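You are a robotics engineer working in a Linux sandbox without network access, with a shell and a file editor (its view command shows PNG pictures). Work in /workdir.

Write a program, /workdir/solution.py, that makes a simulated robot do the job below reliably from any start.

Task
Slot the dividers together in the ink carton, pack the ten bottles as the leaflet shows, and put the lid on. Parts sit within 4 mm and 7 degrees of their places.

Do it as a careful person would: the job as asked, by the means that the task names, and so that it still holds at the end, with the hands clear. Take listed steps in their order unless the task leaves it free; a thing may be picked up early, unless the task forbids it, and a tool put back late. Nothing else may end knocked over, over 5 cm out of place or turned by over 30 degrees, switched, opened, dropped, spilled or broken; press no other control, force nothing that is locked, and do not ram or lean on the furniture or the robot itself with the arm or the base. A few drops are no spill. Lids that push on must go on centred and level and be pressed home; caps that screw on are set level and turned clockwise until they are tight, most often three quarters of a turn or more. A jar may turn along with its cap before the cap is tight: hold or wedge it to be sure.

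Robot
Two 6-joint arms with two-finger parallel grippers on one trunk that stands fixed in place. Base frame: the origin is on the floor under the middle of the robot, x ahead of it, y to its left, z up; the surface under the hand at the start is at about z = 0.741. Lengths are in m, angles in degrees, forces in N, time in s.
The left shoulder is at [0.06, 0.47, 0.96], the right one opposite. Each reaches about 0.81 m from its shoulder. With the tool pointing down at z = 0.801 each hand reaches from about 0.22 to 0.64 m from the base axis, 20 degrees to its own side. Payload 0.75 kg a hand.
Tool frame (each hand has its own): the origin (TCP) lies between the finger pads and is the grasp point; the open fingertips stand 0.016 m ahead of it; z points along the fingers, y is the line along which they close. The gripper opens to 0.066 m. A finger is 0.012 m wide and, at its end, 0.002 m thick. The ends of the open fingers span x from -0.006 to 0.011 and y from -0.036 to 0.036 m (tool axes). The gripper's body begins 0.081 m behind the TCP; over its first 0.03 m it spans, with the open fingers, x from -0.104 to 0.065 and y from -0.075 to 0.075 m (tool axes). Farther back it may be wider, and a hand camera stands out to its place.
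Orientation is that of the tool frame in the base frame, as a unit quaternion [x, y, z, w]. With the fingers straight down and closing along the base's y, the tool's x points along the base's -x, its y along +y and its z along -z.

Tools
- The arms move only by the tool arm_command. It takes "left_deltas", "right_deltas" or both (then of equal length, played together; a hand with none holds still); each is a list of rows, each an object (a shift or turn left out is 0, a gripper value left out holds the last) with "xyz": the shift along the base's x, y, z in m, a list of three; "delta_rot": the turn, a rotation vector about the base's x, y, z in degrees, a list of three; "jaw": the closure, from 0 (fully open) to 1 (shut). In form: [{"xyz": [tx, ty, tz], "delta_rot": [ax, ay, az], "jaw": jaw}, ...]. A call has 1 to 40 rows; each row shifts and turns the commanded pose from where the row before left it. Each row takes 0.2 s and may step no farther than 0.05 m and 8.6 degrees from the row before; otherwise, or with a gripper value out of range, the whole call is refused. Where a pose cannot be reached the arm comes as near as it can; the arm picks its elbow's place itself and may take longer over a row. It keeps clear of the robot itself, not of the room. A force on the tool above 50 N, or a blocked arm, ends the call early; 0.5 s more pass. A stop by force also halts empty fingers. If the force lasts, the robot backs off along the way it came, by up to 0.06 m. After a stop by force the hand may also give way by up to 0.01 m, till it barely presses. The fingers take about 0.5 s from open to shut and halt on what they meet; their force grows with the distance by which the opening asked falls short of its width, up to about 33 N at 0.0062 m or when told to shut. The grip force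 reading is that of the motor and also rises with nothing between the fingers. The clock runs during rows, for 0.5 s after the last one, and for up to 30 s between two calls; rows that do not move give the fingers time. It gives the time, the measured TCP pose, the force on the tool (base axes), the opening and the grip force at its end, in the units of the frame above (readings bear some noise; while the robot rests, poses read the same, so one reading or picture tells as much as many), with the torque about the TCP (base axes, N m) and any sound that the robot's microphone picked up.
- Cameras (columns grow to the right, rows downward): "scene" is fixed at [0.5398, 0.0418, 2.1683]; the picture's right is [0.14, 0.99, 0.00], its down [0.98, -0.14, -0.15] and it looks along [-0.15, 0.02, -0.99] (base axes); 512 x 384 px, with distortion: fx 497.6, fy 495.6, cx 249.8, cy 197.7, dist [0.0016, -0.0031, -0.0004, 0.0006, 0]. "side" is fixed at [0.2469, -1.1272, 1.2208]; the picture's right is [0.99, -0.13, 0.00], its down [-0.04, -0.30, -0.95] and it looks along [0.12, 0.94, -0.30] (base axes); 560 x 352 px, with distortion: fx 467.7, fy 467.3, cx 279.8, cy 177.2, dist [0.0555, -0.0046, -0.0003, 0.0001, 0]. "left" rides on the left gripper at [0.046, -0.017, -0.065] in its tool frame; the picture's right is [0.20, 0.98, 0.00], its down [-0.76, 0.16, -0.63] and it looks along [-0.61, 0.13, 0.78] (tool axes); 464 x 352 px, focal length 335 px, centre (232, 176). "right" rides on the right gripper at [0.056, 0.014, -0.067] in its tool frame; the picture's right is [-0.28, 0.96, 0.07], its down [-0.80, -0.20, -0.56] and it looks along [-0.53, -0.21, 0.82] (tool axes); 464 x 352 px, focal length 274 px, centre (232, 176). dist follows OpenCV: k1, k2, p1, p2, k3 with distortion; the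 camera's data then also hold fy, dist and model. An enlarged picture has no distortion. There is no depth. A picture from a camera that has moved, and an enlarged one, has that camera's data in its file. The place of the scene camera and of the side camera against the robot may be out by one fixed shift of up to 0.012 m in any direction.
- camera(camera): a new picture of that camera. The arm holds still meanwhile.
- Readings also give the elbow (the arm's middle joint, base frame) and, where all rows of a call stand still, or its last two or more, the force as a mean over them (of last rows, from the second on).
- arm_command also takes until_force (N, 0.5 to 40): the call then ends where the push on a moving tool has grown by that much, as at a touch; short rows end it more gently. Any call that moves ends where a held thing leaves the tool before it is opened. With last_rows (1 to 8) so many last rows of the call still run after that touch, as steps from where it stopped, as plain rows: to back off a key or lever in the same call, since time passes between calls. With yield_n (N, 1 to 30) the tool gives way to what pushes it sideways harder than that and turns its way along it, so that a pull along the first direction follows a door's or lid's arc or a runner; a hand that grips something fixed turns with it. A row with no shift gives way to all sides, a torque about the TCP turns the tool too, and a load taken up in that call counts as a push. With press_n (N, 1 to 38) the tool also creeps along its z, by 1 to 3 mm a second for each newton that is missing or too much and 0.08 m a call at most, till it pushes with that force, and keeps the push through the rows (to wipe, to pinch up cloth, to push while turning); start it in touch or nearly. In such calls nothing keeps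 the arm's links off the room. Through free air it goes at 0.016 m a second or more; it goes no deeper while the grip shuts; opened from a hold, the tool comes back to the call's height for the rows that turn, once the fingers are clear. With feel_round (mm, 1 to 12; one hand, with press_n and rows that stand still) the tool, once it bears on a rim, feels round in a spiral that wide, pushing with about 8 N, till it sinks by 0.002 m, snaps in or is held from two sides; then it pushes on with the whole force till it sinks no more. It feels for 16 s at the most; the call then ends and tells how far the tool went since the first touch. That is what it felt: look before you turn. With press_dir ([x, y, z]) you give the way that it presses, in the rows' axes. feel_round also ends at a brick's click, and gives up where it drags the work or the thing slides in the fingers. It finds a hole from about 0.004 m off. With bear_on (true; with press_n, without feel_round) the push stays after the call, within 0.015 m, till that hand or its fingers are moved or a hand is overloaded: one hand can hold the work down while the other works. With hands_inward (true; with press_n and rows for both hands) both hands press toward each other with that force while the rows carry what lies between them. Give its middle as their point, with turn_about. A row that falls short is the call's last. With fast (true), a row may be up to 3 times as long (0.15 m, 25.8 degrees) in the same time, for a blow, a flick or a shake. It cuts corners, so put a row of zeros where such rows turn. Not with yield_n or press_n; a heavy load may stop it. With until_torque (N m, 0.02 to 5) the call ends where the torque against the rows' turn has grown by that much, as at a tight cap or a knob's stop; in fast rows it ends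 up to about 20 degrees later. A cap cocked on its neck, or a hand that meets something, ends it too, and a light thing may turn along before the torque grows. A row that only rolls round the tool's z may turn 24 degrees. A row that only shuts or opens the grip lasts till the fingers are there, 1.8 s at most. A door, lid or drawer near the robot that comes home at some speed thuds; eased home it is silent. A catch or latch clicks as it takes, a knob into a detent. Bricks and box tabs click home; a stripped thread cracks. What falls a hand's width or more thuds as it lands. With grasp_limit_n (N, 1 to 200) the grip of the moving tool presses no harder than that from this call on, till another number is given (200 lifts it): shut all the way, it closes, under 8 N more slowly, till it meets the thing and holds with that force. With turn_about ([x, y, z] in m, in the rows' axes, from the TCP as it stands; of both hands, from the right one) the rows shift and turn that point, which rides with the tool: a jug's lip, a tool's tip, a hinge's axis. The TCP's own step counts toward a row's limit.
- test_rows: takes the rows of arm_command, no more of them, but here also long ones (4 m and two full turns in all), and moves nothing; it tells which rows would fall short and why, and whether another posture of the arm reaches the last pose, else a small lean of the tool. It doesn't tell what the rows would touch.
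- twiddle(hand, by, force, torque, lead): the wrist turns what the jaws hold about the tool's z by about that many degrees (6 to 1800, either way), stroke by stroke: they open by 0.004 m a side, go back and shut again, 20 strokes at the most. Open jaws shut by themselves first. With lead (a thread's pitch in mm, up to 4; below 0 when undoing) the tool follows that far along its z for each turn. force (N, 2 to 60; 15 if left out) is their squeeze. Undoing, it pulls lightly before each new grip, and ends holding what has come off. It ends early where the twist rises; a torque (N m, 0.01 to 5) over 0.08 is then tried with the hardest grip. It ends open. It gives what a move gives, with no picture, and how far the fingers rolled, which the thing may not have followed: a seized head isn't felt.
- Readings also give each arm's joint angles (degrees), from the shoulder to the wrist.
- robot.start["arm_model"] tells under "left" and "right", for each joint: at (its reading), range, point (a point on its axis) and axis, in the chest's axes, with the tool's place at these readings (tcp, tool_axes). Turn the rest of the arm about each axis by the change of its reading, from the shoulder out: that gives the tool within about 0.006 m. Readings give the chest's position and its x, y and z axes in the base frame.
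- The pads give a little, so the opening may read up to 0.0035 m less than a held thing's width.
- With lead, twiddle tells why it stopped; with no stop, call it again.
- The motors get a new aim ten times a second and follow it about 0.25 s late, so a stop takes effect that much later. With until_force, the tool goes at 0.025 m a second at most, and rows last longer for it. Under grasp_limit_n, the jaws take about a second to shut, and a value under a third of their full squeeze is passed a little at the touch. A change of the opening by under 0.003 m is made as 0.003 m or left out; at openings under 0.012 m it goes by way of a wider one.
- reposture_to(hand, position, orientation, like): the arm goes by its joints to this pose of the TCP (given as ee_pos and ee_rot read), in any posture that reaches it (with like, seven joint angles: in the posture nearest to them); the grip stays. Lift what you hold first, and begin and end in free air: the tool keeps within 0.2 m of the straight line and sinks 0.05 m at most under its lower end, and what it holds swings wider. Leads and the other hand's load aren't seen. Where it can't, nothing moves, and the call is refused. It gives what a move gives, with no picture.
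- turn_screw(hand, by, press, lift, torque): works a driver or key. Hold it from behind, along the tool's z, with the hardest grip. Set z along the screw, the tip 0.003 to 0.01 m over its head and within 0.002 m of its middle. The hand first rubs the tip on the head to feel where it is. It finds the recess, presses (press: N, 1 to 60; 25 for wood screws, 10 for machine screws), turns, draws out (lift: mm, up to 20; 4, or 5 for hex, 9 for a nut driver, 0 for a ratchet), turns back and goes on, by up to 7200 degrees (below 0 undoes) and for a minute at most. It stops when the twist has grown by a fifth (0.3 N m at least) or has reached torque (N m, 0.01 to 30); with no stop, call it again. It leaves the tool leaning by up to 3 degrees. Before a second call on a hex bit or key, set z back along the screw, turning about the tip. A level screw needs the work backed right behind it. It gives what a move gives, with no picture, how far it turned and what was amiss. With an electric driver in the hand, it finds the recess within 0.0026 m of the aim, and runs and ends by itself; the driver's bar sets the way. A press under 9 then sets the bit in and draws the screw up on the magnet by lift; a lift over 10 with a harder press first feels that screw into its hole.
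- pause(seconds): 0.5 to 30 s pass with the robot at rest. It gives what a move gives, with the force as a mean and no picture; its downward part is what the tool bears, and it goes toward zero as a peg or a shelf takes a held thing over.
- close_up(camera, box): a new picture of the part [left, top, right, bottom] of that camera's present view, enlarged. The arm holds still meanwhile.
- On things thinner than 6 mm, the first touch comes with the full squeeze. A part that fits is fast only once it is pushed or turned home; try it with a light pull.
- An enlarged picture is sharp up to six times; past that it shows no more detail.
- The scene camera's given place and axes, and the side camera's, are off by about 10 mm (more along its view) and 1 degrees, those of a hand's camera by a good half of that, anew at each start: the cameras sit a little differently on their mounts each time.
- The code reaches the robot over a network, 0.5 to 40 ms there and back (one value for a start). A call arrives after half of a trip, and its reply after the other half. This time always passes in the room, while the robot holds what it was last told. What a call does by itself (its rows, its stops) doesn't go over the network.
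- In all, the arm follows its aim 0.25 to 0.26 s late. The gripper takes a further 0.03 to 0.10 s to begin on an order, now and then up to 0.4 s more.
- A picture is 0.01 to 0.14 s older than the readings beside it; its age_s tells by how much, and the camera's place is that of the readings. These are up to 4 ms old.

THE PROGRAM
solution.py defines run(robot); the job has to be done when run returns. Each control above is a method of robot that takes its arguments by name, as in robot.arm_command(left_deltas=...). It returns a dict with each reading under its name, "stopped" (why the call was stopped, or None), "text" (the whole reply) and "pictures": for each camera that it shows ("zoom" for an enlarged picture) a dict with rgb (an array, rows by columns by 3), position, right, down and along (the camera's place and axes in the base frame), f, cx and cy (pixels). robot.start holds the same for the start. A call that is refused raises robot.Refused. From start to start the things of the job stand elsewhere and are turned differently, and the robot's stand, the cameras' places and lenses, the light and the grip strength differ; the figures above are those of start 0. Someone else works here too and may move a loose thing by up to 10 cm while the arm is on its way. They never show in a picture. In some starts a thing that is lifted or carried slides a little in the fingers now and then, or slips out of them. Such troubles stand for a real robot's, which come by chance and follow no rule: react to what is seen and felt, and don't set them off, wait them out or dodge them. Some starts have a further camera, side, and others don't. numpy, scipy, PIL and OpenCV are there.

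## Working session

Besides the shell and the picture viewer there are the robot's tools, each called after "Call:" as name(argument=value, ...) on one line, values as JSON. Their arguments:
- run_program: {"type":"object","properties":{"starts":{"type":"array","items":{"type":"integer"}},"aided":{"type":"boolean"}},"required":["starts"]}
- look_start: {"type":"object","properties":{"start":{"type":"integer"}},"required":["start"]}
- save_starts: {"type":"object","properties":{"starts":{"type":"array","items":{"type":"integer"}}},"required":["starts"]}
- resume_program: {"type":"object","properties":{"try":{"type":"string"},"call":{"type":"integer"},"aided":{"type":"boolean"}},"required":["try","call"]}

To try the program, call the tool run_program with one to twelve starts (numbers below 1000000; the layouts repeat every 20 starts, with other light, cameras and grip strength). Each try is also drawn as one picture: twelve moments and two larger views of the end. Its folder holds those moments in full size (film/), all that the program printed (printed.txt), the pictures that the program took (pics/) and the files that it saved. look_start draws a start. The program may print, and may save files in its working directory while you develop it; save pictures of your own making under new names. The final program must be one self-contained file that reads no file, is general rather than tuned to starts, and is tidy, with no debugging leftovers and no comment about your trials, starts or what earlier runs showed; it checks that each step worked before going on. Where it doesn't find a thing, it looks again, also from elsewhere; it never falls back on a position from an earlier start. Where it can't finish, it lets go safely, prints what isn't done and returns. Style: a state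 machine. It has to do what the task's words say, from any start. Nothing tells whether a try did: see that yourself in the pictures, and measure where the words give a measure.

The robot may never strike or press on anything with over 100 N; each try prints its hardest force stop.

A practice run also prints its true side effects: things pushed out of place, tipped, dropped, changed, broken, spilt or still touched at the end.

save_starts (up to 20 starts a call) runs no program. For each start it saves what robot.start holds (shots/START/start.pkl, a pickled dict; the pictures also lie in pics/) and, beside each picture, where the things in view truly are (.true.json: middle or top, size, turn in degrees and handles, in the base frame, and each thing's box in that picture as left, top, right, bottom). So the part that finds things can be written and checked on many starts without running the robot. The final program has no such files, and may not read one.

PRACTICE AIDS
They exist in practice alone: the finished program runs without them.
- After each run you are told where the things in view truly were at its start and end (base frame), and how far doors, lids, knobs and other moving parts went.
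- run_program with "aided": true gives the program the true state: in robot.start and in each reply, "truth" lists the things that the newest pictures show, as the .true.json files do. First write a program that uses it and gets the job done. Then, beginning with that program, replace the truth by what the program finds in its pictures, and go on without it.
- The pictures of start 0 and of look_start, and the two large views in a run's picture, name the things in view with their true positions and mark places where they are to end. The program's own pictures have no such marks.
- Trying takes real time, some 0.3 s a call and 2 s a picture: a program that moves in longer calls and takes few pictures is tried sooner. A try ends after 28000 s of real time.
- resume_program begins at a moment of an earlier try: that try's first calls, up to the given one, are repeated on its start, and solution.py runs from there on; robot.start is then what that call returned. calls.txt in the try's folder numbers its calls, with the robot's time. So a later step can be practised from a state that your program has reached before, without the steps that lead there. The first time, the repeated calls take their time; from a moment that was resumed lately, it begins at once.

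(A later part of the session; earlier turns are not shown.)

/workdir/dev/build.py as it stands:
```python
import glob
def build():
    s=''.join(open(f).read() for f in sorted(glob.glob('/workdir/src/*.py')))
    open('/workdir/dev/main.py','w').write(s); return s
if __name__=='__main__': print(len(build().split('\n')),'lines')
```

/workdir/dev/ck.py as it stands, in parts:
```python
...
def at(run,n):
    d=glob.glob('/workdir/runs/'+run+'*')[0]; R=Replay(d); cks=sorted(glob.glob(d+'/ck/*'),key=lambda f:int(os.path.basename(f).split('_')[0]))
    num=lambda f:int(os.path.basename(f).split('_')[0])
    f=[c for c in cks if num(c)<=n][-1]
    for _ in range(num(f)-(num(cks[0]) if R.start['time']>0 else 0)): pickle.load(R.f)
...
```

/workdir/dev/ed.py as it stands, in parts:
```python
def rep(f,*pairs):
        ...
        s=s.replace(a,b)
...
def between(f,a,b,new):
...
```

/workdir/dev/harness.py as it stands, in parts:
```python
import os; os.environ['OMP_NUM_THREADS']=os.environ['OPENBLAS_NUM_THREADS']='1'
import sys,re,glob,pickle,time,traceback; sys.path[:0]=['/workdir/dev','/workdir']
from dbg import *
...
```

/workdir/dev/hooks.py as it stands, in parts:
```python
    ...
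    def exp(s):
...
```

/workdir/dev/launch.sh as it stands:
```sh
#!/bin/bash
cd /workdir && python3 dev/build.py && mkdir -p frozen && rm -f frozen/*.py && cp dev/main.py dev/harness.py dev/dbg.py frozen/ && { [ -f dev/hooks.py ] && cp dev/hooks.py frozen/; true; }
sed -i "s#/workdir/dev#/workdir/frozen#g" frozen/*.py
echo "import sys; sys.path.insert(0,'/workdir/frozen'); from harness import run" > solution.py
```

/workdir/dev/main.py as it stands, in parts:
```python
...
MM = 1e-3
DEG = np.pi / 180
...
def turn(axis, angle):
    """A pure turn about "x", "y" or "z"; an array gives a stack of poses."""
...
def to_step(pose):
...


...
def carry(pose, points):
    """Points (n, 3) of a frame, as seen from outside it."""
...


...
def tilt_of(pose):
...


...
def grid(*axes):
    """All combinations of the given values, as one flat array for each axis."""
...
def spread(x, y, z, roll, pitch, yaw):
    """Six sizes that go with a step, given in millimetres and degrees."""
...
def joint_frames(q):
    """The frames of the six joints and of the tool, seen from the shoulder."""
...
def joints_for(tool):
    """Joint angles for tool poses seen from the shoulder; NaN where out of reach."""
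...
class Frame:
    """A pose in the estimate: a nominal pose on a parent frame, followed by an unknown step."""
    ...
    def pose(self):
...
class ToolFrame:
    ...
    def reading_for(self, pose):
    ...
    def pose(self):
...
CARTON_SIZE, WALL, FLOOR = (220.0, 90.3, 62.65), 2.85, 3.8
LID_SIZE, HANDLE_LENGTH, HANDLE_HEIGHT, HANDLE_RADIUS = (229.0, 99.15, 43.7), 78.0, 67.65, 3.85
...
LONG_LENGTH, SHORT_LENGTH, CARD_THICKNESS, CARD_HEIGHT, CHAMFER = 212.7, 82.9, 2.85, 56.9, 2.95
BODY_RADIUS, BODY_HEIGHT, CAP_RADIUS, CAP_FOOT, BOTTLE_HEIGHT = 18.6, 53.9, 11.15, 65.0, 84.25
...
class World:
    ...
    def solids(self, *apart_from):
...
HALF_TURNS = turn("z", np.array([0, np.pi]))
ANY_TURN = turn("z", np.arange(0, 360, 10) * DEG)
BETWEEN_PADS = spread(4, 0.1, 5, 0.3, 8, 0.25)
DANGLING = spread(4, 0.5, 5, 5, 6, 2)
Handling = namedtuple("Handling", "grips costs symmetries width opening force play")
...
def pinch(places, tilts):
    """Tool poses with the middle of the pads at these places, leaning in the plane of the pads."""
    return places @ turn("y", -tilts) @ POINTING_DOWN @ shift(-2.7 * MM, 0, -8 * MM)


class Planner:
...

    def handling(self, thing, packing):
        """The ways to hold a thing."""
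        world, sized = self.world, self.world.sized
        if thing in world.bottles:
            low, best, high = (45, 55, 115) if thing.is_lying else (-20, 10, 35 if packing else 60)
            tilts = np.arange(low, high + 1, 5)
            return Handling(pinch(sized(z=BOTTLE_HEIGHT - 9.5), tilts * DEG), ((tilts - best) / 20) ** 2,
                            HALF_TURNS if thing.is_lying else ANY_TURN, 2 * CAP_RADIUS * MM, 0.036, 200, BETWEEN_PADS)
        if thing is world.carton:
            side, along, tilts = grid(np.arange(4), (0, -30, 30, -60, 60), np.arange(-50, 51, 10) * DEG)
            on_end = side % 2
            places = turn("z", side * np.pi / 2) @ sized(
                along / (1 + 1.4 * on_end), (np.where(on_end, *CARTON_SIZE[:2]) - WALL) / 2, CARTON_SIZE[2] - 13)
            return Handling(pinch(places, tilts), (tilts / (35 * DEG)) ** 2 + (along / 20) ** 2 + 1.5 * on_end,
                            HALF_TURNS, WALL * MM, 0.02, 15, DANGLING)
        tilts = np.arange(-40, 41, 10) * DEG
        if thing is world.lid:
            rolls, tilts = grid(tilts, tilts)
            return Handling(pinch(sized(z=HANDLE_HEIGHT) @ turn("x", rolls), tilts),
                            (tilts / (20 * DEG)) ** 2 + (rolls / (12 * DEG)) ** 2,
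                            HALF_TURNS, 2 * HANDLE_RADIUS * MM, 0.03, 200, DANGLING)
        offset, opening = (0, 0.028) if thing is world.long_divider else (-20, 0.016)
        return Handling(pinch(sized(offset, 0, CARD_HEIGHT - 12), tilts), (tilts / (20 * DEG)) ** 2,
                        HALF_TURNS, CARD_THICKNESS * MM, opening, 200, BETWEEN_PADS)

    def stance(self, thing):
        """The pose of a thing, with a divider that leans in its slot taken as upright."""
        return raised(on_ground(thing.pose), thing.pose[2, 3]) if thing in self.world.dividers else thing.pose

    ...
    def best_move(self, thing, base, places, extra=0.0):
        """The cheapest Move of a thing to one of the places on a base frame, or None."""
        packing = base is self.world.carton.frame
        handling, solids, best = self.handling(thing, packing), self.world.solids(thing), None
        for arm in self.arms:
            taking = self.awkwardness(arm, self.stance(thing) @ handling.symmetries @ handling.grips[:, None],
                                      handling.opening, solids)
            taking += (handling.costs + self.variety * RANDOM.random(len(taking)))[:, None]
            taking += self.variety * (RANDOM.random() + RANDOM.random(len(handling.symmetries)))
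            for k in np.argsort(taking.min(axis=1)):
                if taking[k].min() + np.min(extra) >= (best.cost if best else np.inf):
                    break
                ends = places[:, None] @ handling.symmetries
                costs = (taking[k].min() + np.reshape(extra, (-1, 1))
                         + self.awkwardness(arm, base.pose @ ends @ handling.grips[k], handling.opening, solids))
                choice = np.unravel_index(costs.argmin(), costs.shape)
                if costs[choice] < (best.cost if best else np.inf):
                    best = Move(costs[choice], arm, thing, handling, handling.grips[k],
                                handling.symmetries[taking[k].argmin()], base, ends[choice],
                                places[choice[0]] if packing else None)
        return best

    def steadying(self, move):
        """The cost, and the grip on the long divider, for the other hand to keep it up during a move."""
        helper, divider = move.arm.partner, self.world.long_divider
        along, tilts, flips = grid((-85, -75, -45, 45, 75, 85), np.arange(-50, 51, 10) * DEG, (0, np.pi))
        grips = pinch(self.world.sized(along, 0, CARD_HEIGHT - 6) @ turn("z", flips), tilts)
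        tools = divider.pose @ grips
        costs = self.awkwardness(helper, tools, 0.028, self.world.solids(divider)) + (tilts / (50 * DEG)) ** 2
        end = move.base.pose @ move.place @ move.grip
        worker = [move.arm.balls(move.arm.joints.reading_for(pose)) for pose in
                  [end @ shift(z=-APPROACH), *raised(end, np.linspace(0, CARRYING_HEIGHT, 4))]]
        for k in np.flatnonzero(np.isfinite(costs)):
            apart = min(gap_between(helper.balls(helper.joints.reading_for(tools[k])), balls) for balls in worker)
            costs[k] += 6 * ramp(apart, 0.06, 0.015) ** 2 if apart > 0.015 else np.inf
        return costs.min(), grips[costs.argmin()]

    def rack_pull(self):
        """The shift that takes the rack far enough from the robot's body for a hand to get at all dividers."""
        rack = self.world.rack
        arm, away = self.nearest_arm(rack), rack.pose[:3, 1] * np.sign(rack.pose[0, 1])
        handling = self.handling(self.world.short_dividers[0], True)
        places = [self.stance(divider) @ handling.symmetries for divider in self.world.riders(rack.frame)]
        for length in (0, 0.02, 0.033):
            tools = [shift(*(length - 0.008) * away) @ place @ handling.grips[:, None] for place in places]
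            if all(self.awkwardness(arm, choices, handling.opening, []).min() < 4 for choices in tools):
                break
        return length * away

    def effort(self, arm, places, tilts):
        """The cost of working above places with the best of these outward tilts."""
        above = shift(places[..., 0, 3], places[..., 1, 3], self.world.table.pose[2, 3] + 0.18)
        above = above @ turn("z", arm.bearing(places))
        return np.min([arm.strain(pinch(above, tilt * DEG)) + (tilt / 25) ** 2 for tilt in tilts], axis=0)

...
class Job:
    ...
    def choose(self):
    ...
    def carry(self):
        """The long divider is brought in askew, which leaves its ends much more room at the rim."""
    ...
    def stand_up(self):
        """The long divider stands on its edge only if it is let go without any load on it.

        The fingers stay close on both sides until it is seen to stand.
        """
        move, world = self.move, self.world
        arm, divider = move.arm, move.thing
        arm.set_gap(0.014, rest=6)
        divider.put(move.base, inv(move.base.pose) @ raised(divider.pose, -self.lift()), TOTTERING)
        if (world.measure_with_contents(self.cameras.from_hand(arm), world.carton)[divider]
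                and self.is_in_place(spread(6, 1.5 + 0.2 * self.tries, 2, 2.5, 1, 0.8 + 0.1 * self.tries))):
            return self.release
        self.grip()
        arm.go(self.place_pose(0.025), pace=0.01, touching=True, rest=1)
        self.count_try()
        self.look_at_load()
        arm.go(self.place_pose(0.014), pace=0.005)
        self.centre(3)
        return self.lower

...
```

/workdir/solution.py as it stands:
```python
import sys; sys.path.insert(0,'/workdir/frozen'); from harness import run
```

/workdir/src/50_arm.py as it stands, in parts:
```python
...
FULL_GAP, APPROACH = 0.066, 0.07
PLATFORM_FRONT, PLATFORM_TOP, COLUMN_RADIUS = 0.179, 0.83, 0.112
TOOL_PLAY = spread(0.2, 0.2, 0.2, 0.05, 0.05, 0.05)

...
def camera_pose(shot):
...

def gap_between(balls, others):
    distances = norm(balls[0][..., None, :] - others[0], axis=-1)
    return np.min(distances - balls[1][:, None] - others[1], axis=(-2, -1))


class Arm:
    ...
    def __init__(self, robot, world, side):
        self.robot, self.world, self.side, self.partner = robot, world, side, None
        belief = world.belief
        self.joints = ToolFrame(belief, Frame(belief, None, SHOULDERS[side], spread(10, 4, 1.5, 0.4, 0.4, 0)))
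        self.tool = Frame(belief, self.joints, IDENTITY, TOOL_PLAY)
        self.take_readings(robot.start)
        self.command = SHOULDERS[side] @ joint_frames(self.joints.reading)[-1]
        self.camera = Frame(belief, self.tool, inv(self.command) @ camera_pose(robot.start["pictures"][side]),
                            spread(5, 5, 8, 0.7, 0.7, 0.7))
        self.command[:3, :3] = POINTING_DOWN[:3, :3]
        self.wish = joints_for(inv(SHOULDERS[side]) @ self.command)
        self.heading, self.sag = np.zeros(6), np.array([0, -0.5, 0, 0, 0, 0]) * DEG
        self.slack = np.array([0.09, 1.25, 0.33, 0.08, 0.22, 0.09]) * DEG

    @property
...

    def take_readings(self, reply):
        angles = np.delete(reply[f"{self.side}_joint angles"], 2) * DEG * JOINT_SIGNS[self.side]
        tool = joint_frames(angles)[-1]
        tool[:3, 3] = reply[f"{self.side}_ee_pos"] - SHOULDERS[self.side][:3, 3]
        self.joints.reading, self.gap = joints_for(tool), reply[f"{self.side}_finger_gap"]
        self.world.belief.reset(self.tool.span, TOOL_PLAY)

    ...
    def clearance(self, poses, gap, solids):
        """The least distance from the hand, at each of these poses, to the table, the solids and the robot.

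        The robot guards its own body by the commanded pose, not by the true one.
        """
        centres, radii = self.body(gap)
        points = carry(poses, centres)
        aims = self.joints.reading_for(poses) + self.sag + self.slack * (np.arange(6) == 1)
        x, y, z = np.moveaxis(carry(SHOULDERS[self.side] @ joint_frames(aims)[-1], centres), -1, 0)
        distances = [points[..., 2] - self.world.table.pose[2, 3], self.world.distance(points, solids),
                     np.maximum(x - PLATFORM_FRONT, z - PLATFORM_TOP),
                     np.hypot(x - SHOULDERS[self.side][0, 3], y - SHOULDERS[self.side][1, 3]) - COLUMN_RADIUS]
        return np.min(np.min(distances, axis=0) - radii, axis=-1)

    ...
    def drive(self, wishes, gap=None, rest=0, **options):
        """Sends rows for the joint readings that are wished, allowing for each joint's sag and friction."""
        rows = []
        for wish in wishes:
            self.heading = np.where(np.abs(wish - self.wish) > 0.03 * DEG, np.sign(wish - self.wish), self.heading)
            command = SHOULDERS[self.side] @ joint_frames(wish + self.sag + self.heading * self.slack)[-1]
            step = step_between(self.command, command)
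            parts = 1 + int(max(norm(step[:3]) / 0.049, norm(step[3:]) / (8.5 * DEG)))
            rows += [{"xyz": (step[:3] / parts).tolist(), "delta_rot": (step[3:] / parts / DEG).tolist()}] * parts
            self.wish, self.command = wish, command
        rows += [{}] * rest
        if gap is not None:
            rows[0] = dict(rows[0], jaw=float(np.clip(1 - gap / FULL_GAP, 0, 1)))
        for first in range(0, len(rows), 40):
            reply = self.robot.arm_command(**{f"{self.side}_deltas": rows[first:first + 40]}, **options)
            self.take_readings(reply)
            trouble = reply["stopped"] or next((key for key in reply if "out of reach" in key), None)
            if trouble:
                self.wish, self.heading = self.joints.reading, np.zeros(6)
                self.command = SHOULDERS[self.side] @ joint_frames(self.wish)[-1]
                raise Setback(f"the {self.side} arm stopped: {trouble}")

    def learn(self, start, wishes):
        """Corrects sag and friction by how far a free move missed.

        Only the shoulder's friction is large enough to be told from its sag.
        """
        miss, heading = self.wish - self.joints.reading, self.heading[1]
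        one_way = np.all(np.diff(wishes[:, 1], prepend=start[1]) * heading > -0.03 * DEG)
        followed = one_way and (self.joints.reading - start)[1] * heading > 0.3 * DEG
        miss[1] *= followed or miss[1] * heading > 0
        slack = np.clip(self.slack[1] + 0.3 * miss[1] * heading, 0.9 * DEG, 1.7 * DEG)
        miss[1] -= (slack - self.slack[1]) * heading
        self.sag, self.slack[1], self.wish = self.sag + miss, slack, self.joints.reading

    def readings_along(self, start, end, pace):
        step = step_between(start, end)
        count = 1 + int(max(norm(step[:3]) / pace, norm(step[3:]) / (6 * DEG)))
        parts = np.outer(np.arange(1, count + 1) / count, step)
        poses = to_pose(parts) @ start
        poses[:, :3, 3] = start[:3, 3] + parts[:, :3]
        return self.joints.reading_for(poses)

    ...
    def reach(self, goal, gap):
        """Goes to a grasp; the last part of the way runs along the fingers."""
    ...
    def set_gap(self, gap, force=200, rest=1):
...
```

```bash
cd /workdir/dev && rm hooks.py && cat ed.py && cat > /tmp/e.py <<'E'
import sys; sys.path.insert(0,'/workdir/dev')
from ed import *
rep('50','PLATFORM_FRONT, PLATFORM_TOP, COLUMN_RADIUS = 0.179, 0.83, 0.112\n','''PLATFORM_FRONT, PLATFORM_TOP, COLUMN_RADIUS = 0.179, 0.837, 0.112
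SAG = np.array([0, -1.3, -0.5, 0, 0.2, 0]) * DEG
''',
'''def gap_between(''','''def slack(reading):
    """How far friction makes the joints trail their aim; at the shoulder it grows with the reach."""
    return np.array([0.09, 0.75 + 1.05 * norm(joint_frames(reading)[-1][:2, 3]), 0.35, 0.08, 0.22, 0.09]) * DEG


def gap_between(''',
'''        self.command = SHOULDERS[side] @ joint_frames(self.joints.reading)[-1]
        self.camera = Frame(belief, self.tool, inv(self.command) @ camera_pose(robot.start["pictures"][side]),
                            spread(5, 5, 8, 0.7, 0.7, 0.7))
        self.command[:3, :3] = POINTING_DOWN[:3, :3]
        self.wish = joints_for(inv(SHOULDERS[side]) @ self.command)
        self.heading, self.sag = np.zeros(6), np.array([0, -0.5, 0, 0, 0, 0]) * DEG
        self.slack = np.array([0.09, 1.25, 0.33, 0.08, 0.22, 0.09]) * DEG
''','''        mount = inv(self.as_read(self.joints.reading)) @ camera_pose(robot.start["pictures"][side])
        self.camera = Frame(belief, self.tool, mount, spread(5, 5, 8, 0.7, 0.7, 0.7))
        self.wish = self.heading = self.sag = self.command = None
        self.start_afresh()
''',
'''    def take_readings(''','''    def as_read(self, reading):
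        """The tool pose that the robot itself reckons from joint readings."""
        return SHOULDERS[self.side] @ joint_frames(reading)[-1]

    def start_afresh(self):
        """At the start and after a stop, the robot's command is what holds the arm where it is."""
        self.wish, self.heading, self.sag = self.joints.reading, np.zeros(6), SAG
        self.command = self.as_read(self.wish + SAG)

    def take_readings(''',
'''        aims = self.joints.reading_for(poses) + self.sag + self.slack * (np.arange(6) == 1)
        x, y, z = np.moveaxis(carry(SHOULDERS[self.side] @ joint_frames(aims)[-1], centres), -1, 0)
''','''        x, y, z = np.moveaxis(carry(self.as_read(self.joints.reading_for(poses)), centres), -1, 0)
''',
'The robot guards its own body by the commanded pose, not by the true one.','The robot guards its own body by the pose as read, not by the true one.',
'''            command = SHOULDERS[self.side] @ joint_frames(wish + self.sag + self.heading * self.slack)[-1]
''','''            self.sag = SAG + (self.sag - SAG) * np.exp(-np.abs(wish - self.wish).max() / (40 * DEG))
            command = self.as_read(wish + self.sag + self.heading * slack(wish))
''',
'''                self.wish, self.heading = self.joints.reading, np.zeros(6)
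                self.command = SHOULDERS[self.side] @ joint_frames(self.wish)[-1]
''','''                self.start_afresh()
''')
between('50','    def learn(','    def readings_along','''    def learn(self, start, wishes):
        """Corrects the sag by how far a free move missed, unless the shoulder has merely stuck."""
        miss, heading = self.wish - self.joints.reading, self.heading[1]
        one_way = np.all(np.diff(wishes[:, 1], prepend=start[1]) * heading > -0.03 * DEG)
        followed = one_way and (self.joints.reading - start)[1] * heading > 0.3 * DEG
        miss[1] *= followed or miss[1] * heading > 0
        self.sag, self.wish = self.sag + miss, self.joints.reading

''')
rep('70','''        arm.set_gap(0.014, rest=6)
''','''        arm.set_gap(0, force=1, rest=3)
        arm.set_gap(0.014, force=1, rest=6)
''')
E
python3 /tmp/e.py; grep -n "def learn" -A12 ../src/50_arm.py; cat ../src/40_world.py
```

```text
def rep(f,*pairs):
    f='/workdir/src/'+f if '/' not in f else f
    import glob; f=glob.glob(f+'*')[0]; s=open(f).read()
    for a,b in zip(pairs[::2],pairs[1::2]):
        assert s.count(a)==1,(s.count(a),a)
        s=s.replace(a,b)
    open(f,'w').write(s)
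def between(f,a,b,new):
    import glob; f=glob.glob('/workdir/src/'+f+'*')[0]; s=open(f).read()
    i=s.index(a); j=s.index(b,i) if b else len(s)
    open(f,'w').write(s[:i]+new+s[j:])
156:    def learn(self, start, wishes):
157-        """Corrects the sag by how far a free move missed, unless the shoulder has merely stuck."""
158-        miss, heading = self.wish - self.joints.reading, self.heading[1]
159-        one_way = np.all(np.diff(wishes[:, 1], prepend=start[1]) * heading > -0.03 * DEG)
160-        followed = one_way and (self.joints.reading - start)[1] * heading > 0.3 * DEG
161-        miss[1] *= followed or miss[1] * heading > 0
162-        self.sag, self.wish = self.sag + miss, self.joints.reading
163-
164-    def readings_along(self, start, end, pace):
165-        step = step_between(start, end)
166-        count = 1 + int(max(norm(step[:3]) / pace, norm(step[3:]) / (6 * DEG)))
167-        parts = np.outer(np.arange(1, count + 1) / count, step)
168-        poses = to_pose(parts) @ start


# ----------------------------------------------------------------------------------- the world

KNOWN = spread(0.01, 0.01, 0.01, 0.01, 0.01, 0.01)
SPOTTED = spread(5, 5, 0.1, 0.02, 0.02, 2.5)
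ANYWHERE = spread(200, 200, 0.1, 0.02, 0.02, 30)
IN_RACK = spread(10, 0.5, 0.3, 0.5, 0.2, 0.4)
NUDGED = spread(1.5, 1.5, 0, 0, 0, 0.8)
SHOVED = spread(7, 7, 0, 0, 0, 4)
JOGGED = spread(0.6, 0.5, 0.1, 1, 0.1, 0.7)


class Thing:
    """A thing of the job. Its frame rides with the table, the rack, the carton or a hand.

    The anchor is where that frame lies in the thing: at its foot, under its side or in the grip.
    """

    def __init__(self, world, name, shape, frame=None):
        self.world, self.name, self.shape = world, name, shape
        self.frame = frame or Frame(world.belief, world.table, IDENTITY, KNOWN)
        self.own_scale = 1.0 if shape in (LEAFLET, OPEN_FINGERS) else None
        self.anchor, self.found, self.seat = IDENTITY, False, None

    def put(self, parent, local, sigma, anchor=IDENTITY):
        self.frame.put(parent, local @ anchor, sigma)
        self.anchor = anchor

    @property
    def local(self):
        return self.frame.local @ inv(self.anchor)

    @property
    def pose(self):
        return self.frame.pose @ inv(self.anchor)

    @property
    def is_lying(self):
        return tilt_of(self.pose) > 60 * DEG

    @property
    def scale(self):
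        return self.own_scale or self.world.scale


class World:
    """Finds the things in pictures and keeps their estimate up to date."""

    def __init__(self):
        self.belief = Belief()
        self.size_span = self.belief.add([0.03])
        self.table = Frame(self.belief, None, shift(z=0.741), spread(0, 0, 8, 0, 0, 0))
        self.table_edge = self.last_loss = None
        self.leaflet, self.carton = Thing(self, "leaflet", LEAFLET), Thing(self, "carton", CARTON)
        self.lid, self.rack = Thing(self, "lid", LID), Thing(self, "rack", RACK)
        self.long_divider = Thing(self, "long divider", LONG_DIVIDER)
        self.short_dividers = [Thing(self, "short divider", SHORT_DIVIDER) for _ in SLOTS]
        self.dividers = [self.long_divider] + self.short_dividers
        self.bottles = [Thing(self, "bottle", None) for _ in range(10)]
        self.things = [self.carton, self.lid, self.rack] + self.dividers + self.bottles + [self.leaflet]

    @property
    def scale(self):
        return 0.985 + self.belief.mean[self.size_span][0]

    def sized(self, x=0.0, y=0.0, z=0.0):
        """A shift that is given in the shapes' millimetres."""
        return shift(*(np.multiply(value, MM * self.scale) for value in (x, y, z)))

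    @property
    def bottle_side(self):
        """The anchor of a bottle that lies on the table."""
        return self.sized(BODY_RADIUS, 0, np.mean(LABEL_HEIGHTS)) @ turn("y", -np.pi / 2)

    def solids(self, *apart_from):
        return [(thing.shape, thing.pose @ stretch(thing.scale))
                for thing in self.things if thing.found and thing not in apart_from]

    def distance(self, points, solids, far=0.1):
        """How far points are from the nearest of the solids, up to a limit."""
        nearest = np.full(points.shape[:-1], far)
        for shape, pose in solids:
            near = np.hypot(points[..., 0] - pose[0, 3], points[..., 1] - pose[1, 3]) < shape.extent + far
            if near.any():
                nearest[near] = np.minimum(nearest[near], distance_to(shape, carry(inv(pose), points[near])))
        return nearest

    def riders(self, frame):
        return [thing for thing in self.things if thing.found and thing.frame.parent is frame]

    def bottles_of(self, ink):
        return [bottle for bottle in self.bottles if bottle.found and bottle.shape is BOTTLES[ink]]

    def holder_of(self, thing):
        """What stands on the table with the thing in it; else the thing itself."""
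        return next((holder for holder in (self.carton, self.rack) if thing.frame.parent is holder.frame), thing)

    # Following things that have been found.

    def relation(self, picture, thing):
        """The Jacobian of a thing's own step against the camera, and of its scale."""
        jacobian = np.zeros((7, len(self.belief.mean)))
        jacobian[:6] = own_steps(thing.pose, thing.frame.linearise()[1] - picture.frame.linearise()[1])
        jacobian[6, self.size_span] = thing.own_scale is None
        return jacobian

    def match(self, picture, thing):
        jacobian = self.relation(picture, thing)
        return match_outline(picture, thing.shape, thing.pose, thing.scale,
                             jacobian @ self.belief.cov @ jacobian.T, self.solids(thing))

    def absorb(self, picture, thing, match):
        seen = inv(picture.frame.pose) @ match.pose

        def model():
            miss = to_step(inv(picture.frame.pose @ seen) @ thing.pose)
            return np.r_[miss, thing.scale - match.scale], self.relation(picture, thing)

        self.belief.absorb(model, match.info, match.pull)

    def measure(self, picture, thing, *doubts):
        """The quality of a thing's match where it is thought to be: 0 if it is not there, None if out of sight.

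        The doubts, smallest first, are how far it may have moved since it was last seen. A larger
        one is taken only where it explains the picture clearly better.
        """
        cov, best, bar = self.belief.cov, None, GOOD_MATCH
        for doubt in doubts or [KNOWN]:
            self.belief.cov = cov.copy()
            thing.frame.loosen(doubt)
            match = self.match(picture, thing)
            if match and match.quality >= bar:
                best, bar = (match, self.belief.cov), match.quality + 0.08
            bar = max(bar, SURE_MATCH)
            if match is None or bar > 0.88:
                break
        self.belief.cov = best[1] if best else cov
        if best:
            self.absorb(picture, thing, best[0])
        return best[0].quality if best else None if match is None else 0

    def measure_with_contents(self, picture, holder):
        """Measures a thing on the table and what stands in it; gives the outcome for each."""
        seen = {holder: self.measure(picture, holder, NUDGED, SHOVED)}
        doubts = [JOGGED] if seen[holder] == 0 else [JOGGED, 4 * JOGGED]
        for thing in self.riders(holder.frame):
            seen[thing] = self.measure(picture, thing, *doubts)
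        return seen

    def measure_afresh(self, picture, thing, parent, places, margin, sigma, anchor=IDENTITY):
        """Puts a thing near that one of the places on a parent frame which the picture bears out best.

        A later place must do better by the margin. If none fits, the thing is left at the first.
        Gives what measure gives.
        """
        best, bar = None, GOOD_MATCH
        for place in places:
            thing.put(parent, place, sigma, anchor)
            match = self.match(picture, thing)
            if match and match.quality >= bar:
                best, bar = (match, place), match.quality + margin
            if bar > 0.95:
                break
        thing.put(parent, best[1] if best else places[0], sigma, anchor)
        if best:
            self.absorb(picture, thing, best[0])
        return best[0].quality if best else None if match is None else 0

    def slide_along(self, picture, divider):
        """Finds how far along its slot a divider stands; its long edges would fit anywhere."""
        places = divider.local @ shift(np.array([0, -7, 7, -14, 14, -21, 21]) * MM)
        return self.measure_afresh(picture, divider, self.rack.frame, places, 0.02, np.minimum(IN_RACK, 5 * JOGGED))

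    def learn_camera(self, picture):
        """Corrects a hand's camera by the things near it, provided that they agree on where it is."""
        def distance(thing):
            return norm((thing.pose - picture.frame.pose)[:3, 3]) - thing.shape.extent

        picture.classify(self.table.pose[2, 3])
        near = sorted((thing for thing in self.things if thing.found and len(thing.shape.edges)
                       and distance(thing) < 0.4), key=distance)
        belief = self.belief
        outcomes = [(GOOD_MATCH, belief.mean, belief.cov)]
        for attempt in range(8):
            belief.mean, belief.cov = outcomes[0][1].copy(), outcomes[0][2].copy()
            self.align(picture)
            qualities = [self.measure(picture, thing) for thing in near]
            agreement = np.mean([GOOD_MATCH] + [quality for quality in qualities if quality is not None])
            outcomes.append((agreement, belief.mean, belief.cov))
            if agreement > 0.72 - 0.02 * attempt:
                break
            RANDOM.shuffle(near)
        agreement, belief.mean, belief.cov = max(outcomes, key=lambda outcome: outcome[0])
        return agreement > GOOD_MATCH

    def align(self, picture):
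        """Brings a camera that may be several degrees off into line, by the things' colours."""
        camera, twists = picture.frame.linearise()
        jacobian = own_steps(camera, twists)
        root, solids = root_of(jacobian @ self.belief.cov @ jacobian.T), self.solids()

        def score(guesses, _):
            undo = camera @ inv(to_pose(guesses @ root.T)) @ inv(camera)
            return sum(picture.resemblance(shape, undo @ pose) * (1 if len(shape.drums) else 3)
                       for shape, pose in solids) - 0.02 * np.sum(guesses ** 2, axis=1)

        best = camera @ to_pose(root @ anneal(score, 6, 2500, 200, 12))

        def model():
            pose, twists = picture.frame.linearise()
            return to_step(inv(best) @ pose), own_steps(pose, twists)

        moves = [own_steps(shift(x, y, 0.3), np.eye(6))[:2] for x, y, _ in 0.08 * radials(3)]
        self.belief.absorb(model, sum(move.T @ move for move in moves) / (6 * MM) ** 2, np.zeros(6))

    # Finding things.

    def is_plausible(self, guess):
        return guess.resemblance >= GOOD_RESEMBLANCE and self.inside_table(guess.pose[:2, 3]) > -0.08

    def is_taken(self, pose, *apart_from):
        """Whether something that has been found already stands at this place."""
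        return any(distance_to(shape, (inv(other) @ raised(pose, 2 * MM))[:3, 3]) < 8 * MM
                   for shape, other in self.solids(*apart_from))

    def try_out(self, picture, thing, pose, parent, sigma, anchor=IDENTITY):
        """The Match of a thing whose anchor is supposed to be near this pose, if its edges bear that out."""
        thing.put(parent, inv(parent.pose) @ pose @ inv(anchor), sigma, anchor)
        match = self.match(picture, thing)
        return match if match and match.quality >= (HALF_HIDDEN_MATCH if thing is self.rack else SURE_MATCH) else None

    def lose(self, thing):
        """Forgets a thing, so that it is looked for anew. What is packed stays with the carton."""
        thing.found, thing.seat, self.last_loss = False, None, thing.pose[:2, 3]
        thing.put(self.table, on_ground(thing.pose), KNOWN)
        if thing is self.rack:
            for divider in self.riders(thing.frame):
                self.lose(divider)

    def stand(self, picture, thing, match, anchor=IDENTITY):
        """Enters a thing that has been found on the table."""
        thing.put(self.table, on_ground(match.pose @ anchor) @ inv(anchor), ANYWHERE, anchor)
        self.absorb(picture, thing, match)
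        thing.found = True

    def search(self, picture):
        """Looks through a picture for all things that have not been found."""
        picture.classify(self.table.pose[2, 3])
        if self.table_edge is None:
            self.trace_table(picture)
        if not self.leaflet.found:
            self.search_leaflet(picture)
        for thing in (self.lid, self.carton, self.rack):
            if not thing.found:
                self.search_block(picture, thing)
        self.search_bottles(picture)
        missing = [divider for divider in self.dividers if not divider.found]
        if self.rack.found and missing:
            for divider in missing:
                self.search_rack(picture, divider)
            if len(missing) > 1 and not self.riders(self.rack.frame):
                self.lose(self.rack)

    def search_leaflet(self, picture):
        guesses = [guess for scale in (0.88, 0.96, 1.04) for guess in
                   likely_poses(picture, LEAFLET, self.table.pose, scale, np.arange(-35, 36, 7) * DEG, 2, 0.05)]
        best = max(guesses, key=lambda guess: guess.resemblance, default=None)
        if best and best.resemblance > 0.55:
            self.leaflet.own_scale, info = float(best.scale), np.diag([1e5, 1e5, 0, 0, 0, 1e4, 0])
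            self.stand(picture, self.leaflet, Match(best.pose, best.scale, info, np.zeros(7), best.resemblance, 0))

    def search_block(self, picture, thing):
        yaws, riders, tried = yaw_of(thing.pose) + np.arange(-85, 90, 10) * DEG, self.riders(thing.frame), []
        for guess in likely_poses(picture, thing.shape, self.table.pose, self.scale, yaws, 12):
            if self.is_plausible(guess) and not self.is_taken(guess.pose, *riders):
                for thing.shape in (FULL_RACK, RACK) if thing is self.rack else (thing.shape,):
                    match = self.try_out(picture, thing, guess.pose, self.table, SPOTTED)
                    if match:
                        tried.append((guess.resemblance + 2 * match.quality, match))
        if tried:
            self.stand(picture, thing, max(tried, key=lambda entry: entry[0])[1])
        else:
            thing.put(self.table, shift(-1) @ turn("z", yaws.mean()), KNOWN)

    def bottle_guesses(self, picture, ink):
        """Guesses at where a bottle stands or lies, each with the bottle's anchor."""
        standing = likely_poses(picture, BOTTLES[ink], self.table.pose, self.scale, np.zeros(1), 14)
        lying = likely_poses(picture, FALLEN_BOTTLES[ink], self.table.pose, self.scale, np.arange(0, 360, 15) * DEG, 40)
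        return ([(guess, IDENTITY) for guess in standing]
                + [(guess._replace(pose=pose), self.bottle_side) for guess in lying for pose in guess.pose @ HALF_TURNS])

    def search_bottles(self, picture):
        def missing(ink):
            return next((bottle for bottle in self.bottles
                         if not bottle.found and bottle.name in ("bottle", f"{ink} bottle")), None)

        tried = []
        for ink in filter(missing, INKS):
            missing(ink).shape = BOTTLES[ink]
            for guess, anchor in self.bottle_guesses(picture, ink):
                if self.is_plausible(guess) and not self.is_taken(guess.pose):
                    match = self.try_out(picture, missing(ink), guess.pose, self.table, SPOTTED * [1, 1, 1, 1, 1, 3], anchor)
                    if match:
                        tried.append((guess.resemblance + 2 * match.quality, ink, anchor, picture.frame.pose, match))
        for _, ink, anchor, camera, match in sorted(tried, key=lambda entry: -entry[0]):
            bottle, match = missing(ink), match._replace(pose=picture.frame.pose @ inv(camera) @ match.pose)
            if bottle and not self.is_taken(match.pose @ anchor):
                bottle.name, bottle.shape = f"{ink} bottle", BOTTLES[ink]
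                self.stand(picture, bottle, match, anchor)

    def search_rack(self, picture, divider):
        slots = [slot for slot in self.rack.pose @ self.sized(0, RACK_SLOTS, RACK_FLOOR)
                 if all(abs((inv(slot) @ other.pose)[1, 3]) > 0.01 for other in self.riders(self.rack.frame))]
        tried = [(self.try_out(picture, divider, pose, self.rack.frame, IN_RACK), pose)
                 for slot in slots for pose in slot @ turn("x", np.array([0, -5, 5]) * DEG)]
        tried = [entry for entry in tried if entry[0]]
        if tried:
            match, pose = max(tried, key=lambda entry: entry[0].quality - tilt_of(entry[1]))
            divider.put(self.rack.frame, inv(self.rack.pose) @ pose, IN_RACK)
            self.absorb(picture, divider, match)
            self.slide_along(picture, divider)
            divider.found = True

    def trace_table(self, picture):
        """Notes how far the table's top reaches."""
        x, y = np.meshgrid(np.arange(0.1, 0.8, 0.004), np.arange(-0.7, 0.7, 0.004))
        spots = carry(inv(picture.frame.pose) @ self.table.pose, np.stack([x, y, 0 * x], axis=-1))
        bare = (picture.lookup(picture.colours["table"], picture.project(spots)) > 0.6).astype(np.uint8)
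        labels = cv2.connectedComponents(cv2.morphologyEx(bare, cv2.MORPH_OPEN, np.ones((7, 7))))[1]
        largest = labels == 1 + np.bincount(labels.ravel(), minlength=2)[1:].argmax()
        if largest.any():
            self.table_edge = cv2.convexHull(np.column_stack([x[largest], y[largest]]).astype(np.float32))[:, 0]

    def inside_table(self, points):
        """How far inside the table's edge the points lie."""
        inward = unit(np.roll(self.table_edge, -1, axis=0) - self.table_edge)[:, ::-1] * [-1, 1]
        return np.min(points[..., :2] @ inward.T - np.sum(inward * self.table_edge, axis=1), axis=-1)

    def read_leaflet(self, picture):
        """The inks of the leaflet's three bottle steps in their order, or None if not legible."""
        def sample(*patch):
            points = carry(inv(picture.frame.pose) @ self.leaflet.pose,
                           on_leaflet(*patch, 20) * MM * self.leaflet.scale)
            pixels = picture.project(points)
            return np.log(picture.lookup(picture.rgb, pixels) + 6), picture.lookup(picture.clear, pixels) > 0

        paper, clear = sample(-210, 210, 10, 280)
        if not self.leaflet.found or clear.sum() < 40:
            return None
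        paper, shown = np.percentile(paper[clear], 70, axis=0), []
        for patch in ((122, 157, 232, 264), (-172, -148, 136, 170), (-51, -12, 129, 166)):
            tone, clear = sample(*patch)
            red, green, blue = (tone - paper).T
            inks = (red - green > 0.5, blue - red > 0.4, (green < -0.9) & (np.abs(red - blue) < 0.25))
            shown.append(np.mean(np.array(inks) & clear, axis=1))
        ranked = sorted((-np.array(shown)[range(3), order].sum(), order)
                        for order in itertools.permutations(range(3)))
        return [INKS[k] for k in ranked[0][1]] if ranked[1][0] - ranked[0][0] > 0.15 else None
```

```bash
cd /workdir/dev && cat > /tmp/e.py <<'E'
import sys; sys.path.insert(0,'/workdir/dev')
from ed import *
between('60','    def handling(','    def stance(','''    def handlings(self, thing, packing):
        """The ways to hold a thing."""
        world, sized = self.world, self.world.sized
        tilts = np.arange(-40, 41, 10)
        if thing in world.bottles:
            low, best, high = (45, 55, 115) if thing.is_lying else (-20, 10, 35 if packing else 60)
            tilts = np.arange(low, high + 1, 5)
            yield Handling(pinch(sized(z=BOTTLE_HEIGHT - 9.5), tilts), ((tilts - best) / 20) ** 2,
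                           HALF_TURNS if thing.is_lying else ANY_TURN, 2 * CAP_RADIUS * MM, 0.036, 200, BETWEEN_PADS)
            if thing.is_lying and not packing:
                heights, tilts = grid((40, 28, 16), np.arange(45, 140, 10))
                yield Handling(pinch(sized(z=heights), tilts), 1 + ((tilts - 65) / 30) ** 2 + ((heights - 40) / 15) ** 2,
                               HALF_TURNS, 2 * BODY_RADIUS * MM, 0.052, 200, BETWEEN_PADS)
        elif thing is world.carton:
            side, along, tilts = grid(np.arange(4), (0, -30, 30, -60, 60), np.arange(-50, 51, 10))
            on_end = side % 2
            places = turn("z", side * np.pi / 2) @ sized(
                along / (1 + 1.4 * on_end), (np.where(on_end, *CARTON_SIZE[:2]) - WALL) / 2, CARTON_SIZE[2] - 13)
            yield Handling(pinch(places, tilts), (tilts / 35) ** 2 + (along / 20) ** 2 + 1.5 * on_end,
                           HALF_TURNS, WALL * MM, 0.02, 15, DANGLING)
        elif thing is world.lid:
            rolls, tilts = grid(tilts, tilts)
            yield Handling(pinch(sized(z=HANDLE_HEIGHT) @ turn("x", rolls * DEG), tilts),
                           (tilts / 20) ** 2 + (rolls / 12) ** 2, HALF_TURNS, 2 * HANDLE_RADIUS * MM, 0.03, 200, DANGLING)
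        else:
            offset, opening = (0, 0.028) if thing is world.long_divider else (-20, 0.016)
            yield Handling(pinch(sized(offset, 0, CARD_HEIGHT - 12), tilts), (tilts / 20) ** 2,
                           HALF_TURNS, CARD_THICKNESS * MM, opening, 200, BETWEEN_PADS)

''')
rep('60','''leaning in the plane of the pads."""
    return places @ turn("y", -tilts) @''','''leaning by so many degrees in the pads' plane."""
    return places @ turn("y", -tilts * DEG) @''',
'''        handling, solids, best = self.handling(thing, packing), self.world.solids(thing), None
        for arm in self.arms:
''','''        solids, best = self.world.solids(thing), None
        for arm, handling in itertools.product(self.arms, self.handlings(thing, packing)):
''',
'np.arange(-50, 51, 10) * DEG, (0, np.pi))','np.arange(-50, 51, 10), (0, np.pi))',
'(tilts / (50 * DEG)) ** 2','(tilts / 50) ** 2',
'handling = self.handling(self.world.short_dividers[0], True)','handling = next(self.handlings(self.world.short_dividers[0], True))',
'pinch(above, tilt * DEG)','pinch(above, tilt)')
E
python3 /tmp/e.py; grep -n "pinch(\|\.handling(" ../src/*.py | grep -v yield | cut -c1-150; cd .. && python3 dev/build.py; cd dev; cat ck.py; cat > /tmp/t.py <<'E'
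import sys; sys.path.insert(0,'/workdir/dev')
from ck import *
job,R,state=at('026_start204',514)
import time; t=time.time()
job.setbacks=0; print(job.choose().__name__); m=job.move; print(time.time()-t,m.arm.side,m.cost,m.handling.width,to_step(m.grip)/U,m.place[:3,3]*1000,tilt_of(m.place)/DEG,m.thing.pose[:3,2:].T*1000)
E
python3 /tmp/t.py
```

```text
../src/60_plan.py:16:def pinch(places, tilts):
../src/60_plan.py:102:        grips = pinch(self.world.sized(along, 0, CARD_HEIGHT - 6) @ turn("z", flips), tilts)
../src/60_plan.py:129:        return np.min([arm.strain(pinch(above, tilt)) + (tilt / 25) ** 2 for tilt in tilts], axis=0)
2149 lines
import build; build.build()
from harness import *
def at(run,n):
    d=glob.glob('/workdir/runs/'+run+'*')[0]; R=Replay(d); cks=sorted(glob.glob(d+'/ck/*'),key=lambda f:int(os.path.basename(f).split('_')[0]))
    num=lambda f:int(os.path.basename(f).split('_')[0])
    f=[c for c in cks if num(c)<=n][-1]
    for _ in range(num(f)-(num(cks[0]) if R.start['time']>0 else 0)): pickle.load(R.f)
    job,state=load(f,R); return job,R,state
inspect
4.339040994644165 left 5.7392358936638175 0.037200000000000004 [-8.2  0.0 29.0  0.0 85.0  0.0] [326.0 133.3  17.9] 90.0 [[-954.6 -297.9   -0.0]
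 [ 268.5  201.9  749.1]]
```

```bash
cd /workdir && dev/launch.sh && ls runs/026_start204/ck | grep -E "^5(0|1)"
```

```text
2149 lines
502_661.8_verify.pkl
503_661.8_choose.pkl
514_671.9_seek.pkl
```

Call:
resume_program(try="026_start204", call=503, aided=true)

```text
start 204: the program crashed; ended at 662 s after 0 calls; force stops 0; side effects: none; picture: runs/028_start204/film.png
truly, at the start (base frame, m): ink carton middle [0.466, 0.138, 0.761], turned 83.0 degrees; long divider middle [0.372, 0.425, 0.765], turned -98.0 degrees; short divider middle [0.237, 0.447, 0.765], turned -99.0 degrees; short divider middle [0.271, 0.441, 0.765], turned 81.0 degrees; short divider middle [0.304, 0.436, 0.765], turned 81.0 degrees; short divider middle [0.338, 0.431, 0.765], turned 81.0 degrees; ink bottle middle [0.285, 0.203, 0.771], turned 129.0 degrees; ink bottle middle [0.589, -0.183, 0.771], turned 160.0 degrees; ink bottle middle [0.425, -0.05, 0.771], turned 33.0 degrees; ink bottle middle [0.491, -0.237, 0.771], turned -37.0 degrees; ink bottle middle [0.505, -0.186, 0.771], turned 60.0 degrees; ink bottle middle [0.327, 0.089, 0.771], turned -109.0 degrees; ink bottle middle [0.404, -0.371, 0.771], turned 117.0 degrees; ink bottle middle [0.378, -0.204, 0.771], turned 103.0 degrees; ink bottle middle [0.319, -0.038, 0.771], turned -171.0 degrees; ink bottle middle [0.527, -0.047, 0.771], turned 86.0 degrees
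truly, at the end (base frame, m): ink carton middle [0.377, 0.009, 0.761], turned -153.0 degrees; long divider middle [0.371, 0.02, 0.736], turned 27.0 degrees; short divider middle [0.265, 0.44, 0.766], turned -98.0 degrees; short divider middle [0.3, 0.435, 0.766], turned 82.0 degrees; short divider middle [0.339, -0.005, 0.792], turned 84.0 degrees; short divider middle [0.405, 0.024, 0.738], turned 117.0 degrees; ink bottle middle [0.285, 0.203, 0.771], turned 129.0 degrees; ink bottle middle [0.451, 0.052, 0.777], turned -166.0 degrees; ink bottle middle [0.425, -0.05, 0.771], turned 33.0 degrees; ink bottle middle [0.491, -0.237, 0.771], turned -37.0 degrees; ink bottle middle [0.505, -0.186, 0.771], turned 60.0 degrees; ink bottle middle [0.324, 0.094, 0.771], turned -109.0 degrees; ink bottle middle [0.414, -0.358, 0.771], turned 110.0 degrees; ink bottle middle [0.378, -0.204, 0.771], turned 103.0 degrees; ink bottle middle [0.289, -0.155, 0.771], turned -170.0 degrees; ink bottle middle [0.527, -0.047, 0.771], turned 86.0 degrees
Traceback (most recent call last):
  File "/workdir/frozen/harness.py", line 108, in run
    R=Rec(robot); t=time.process_time(); job=go(R,keep='.',hook=hook); w=job.world
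                                             ~~^^^^^^^^^^^^^^^^^^^^^^
  File "/workdir/frozen/harness.py", line 53, in go
    if R.start.get('time',0)>0 and not ck: ck=find_ck(R.start); print('resumed',ck)
                                              ~~~~~~~^^^^^^^^^
  File "/workdir/frozen/harness.py", line 50, in find_ck
    raise RuntimeError('no checkpoint')
RuntimeError: no checkpoint
```

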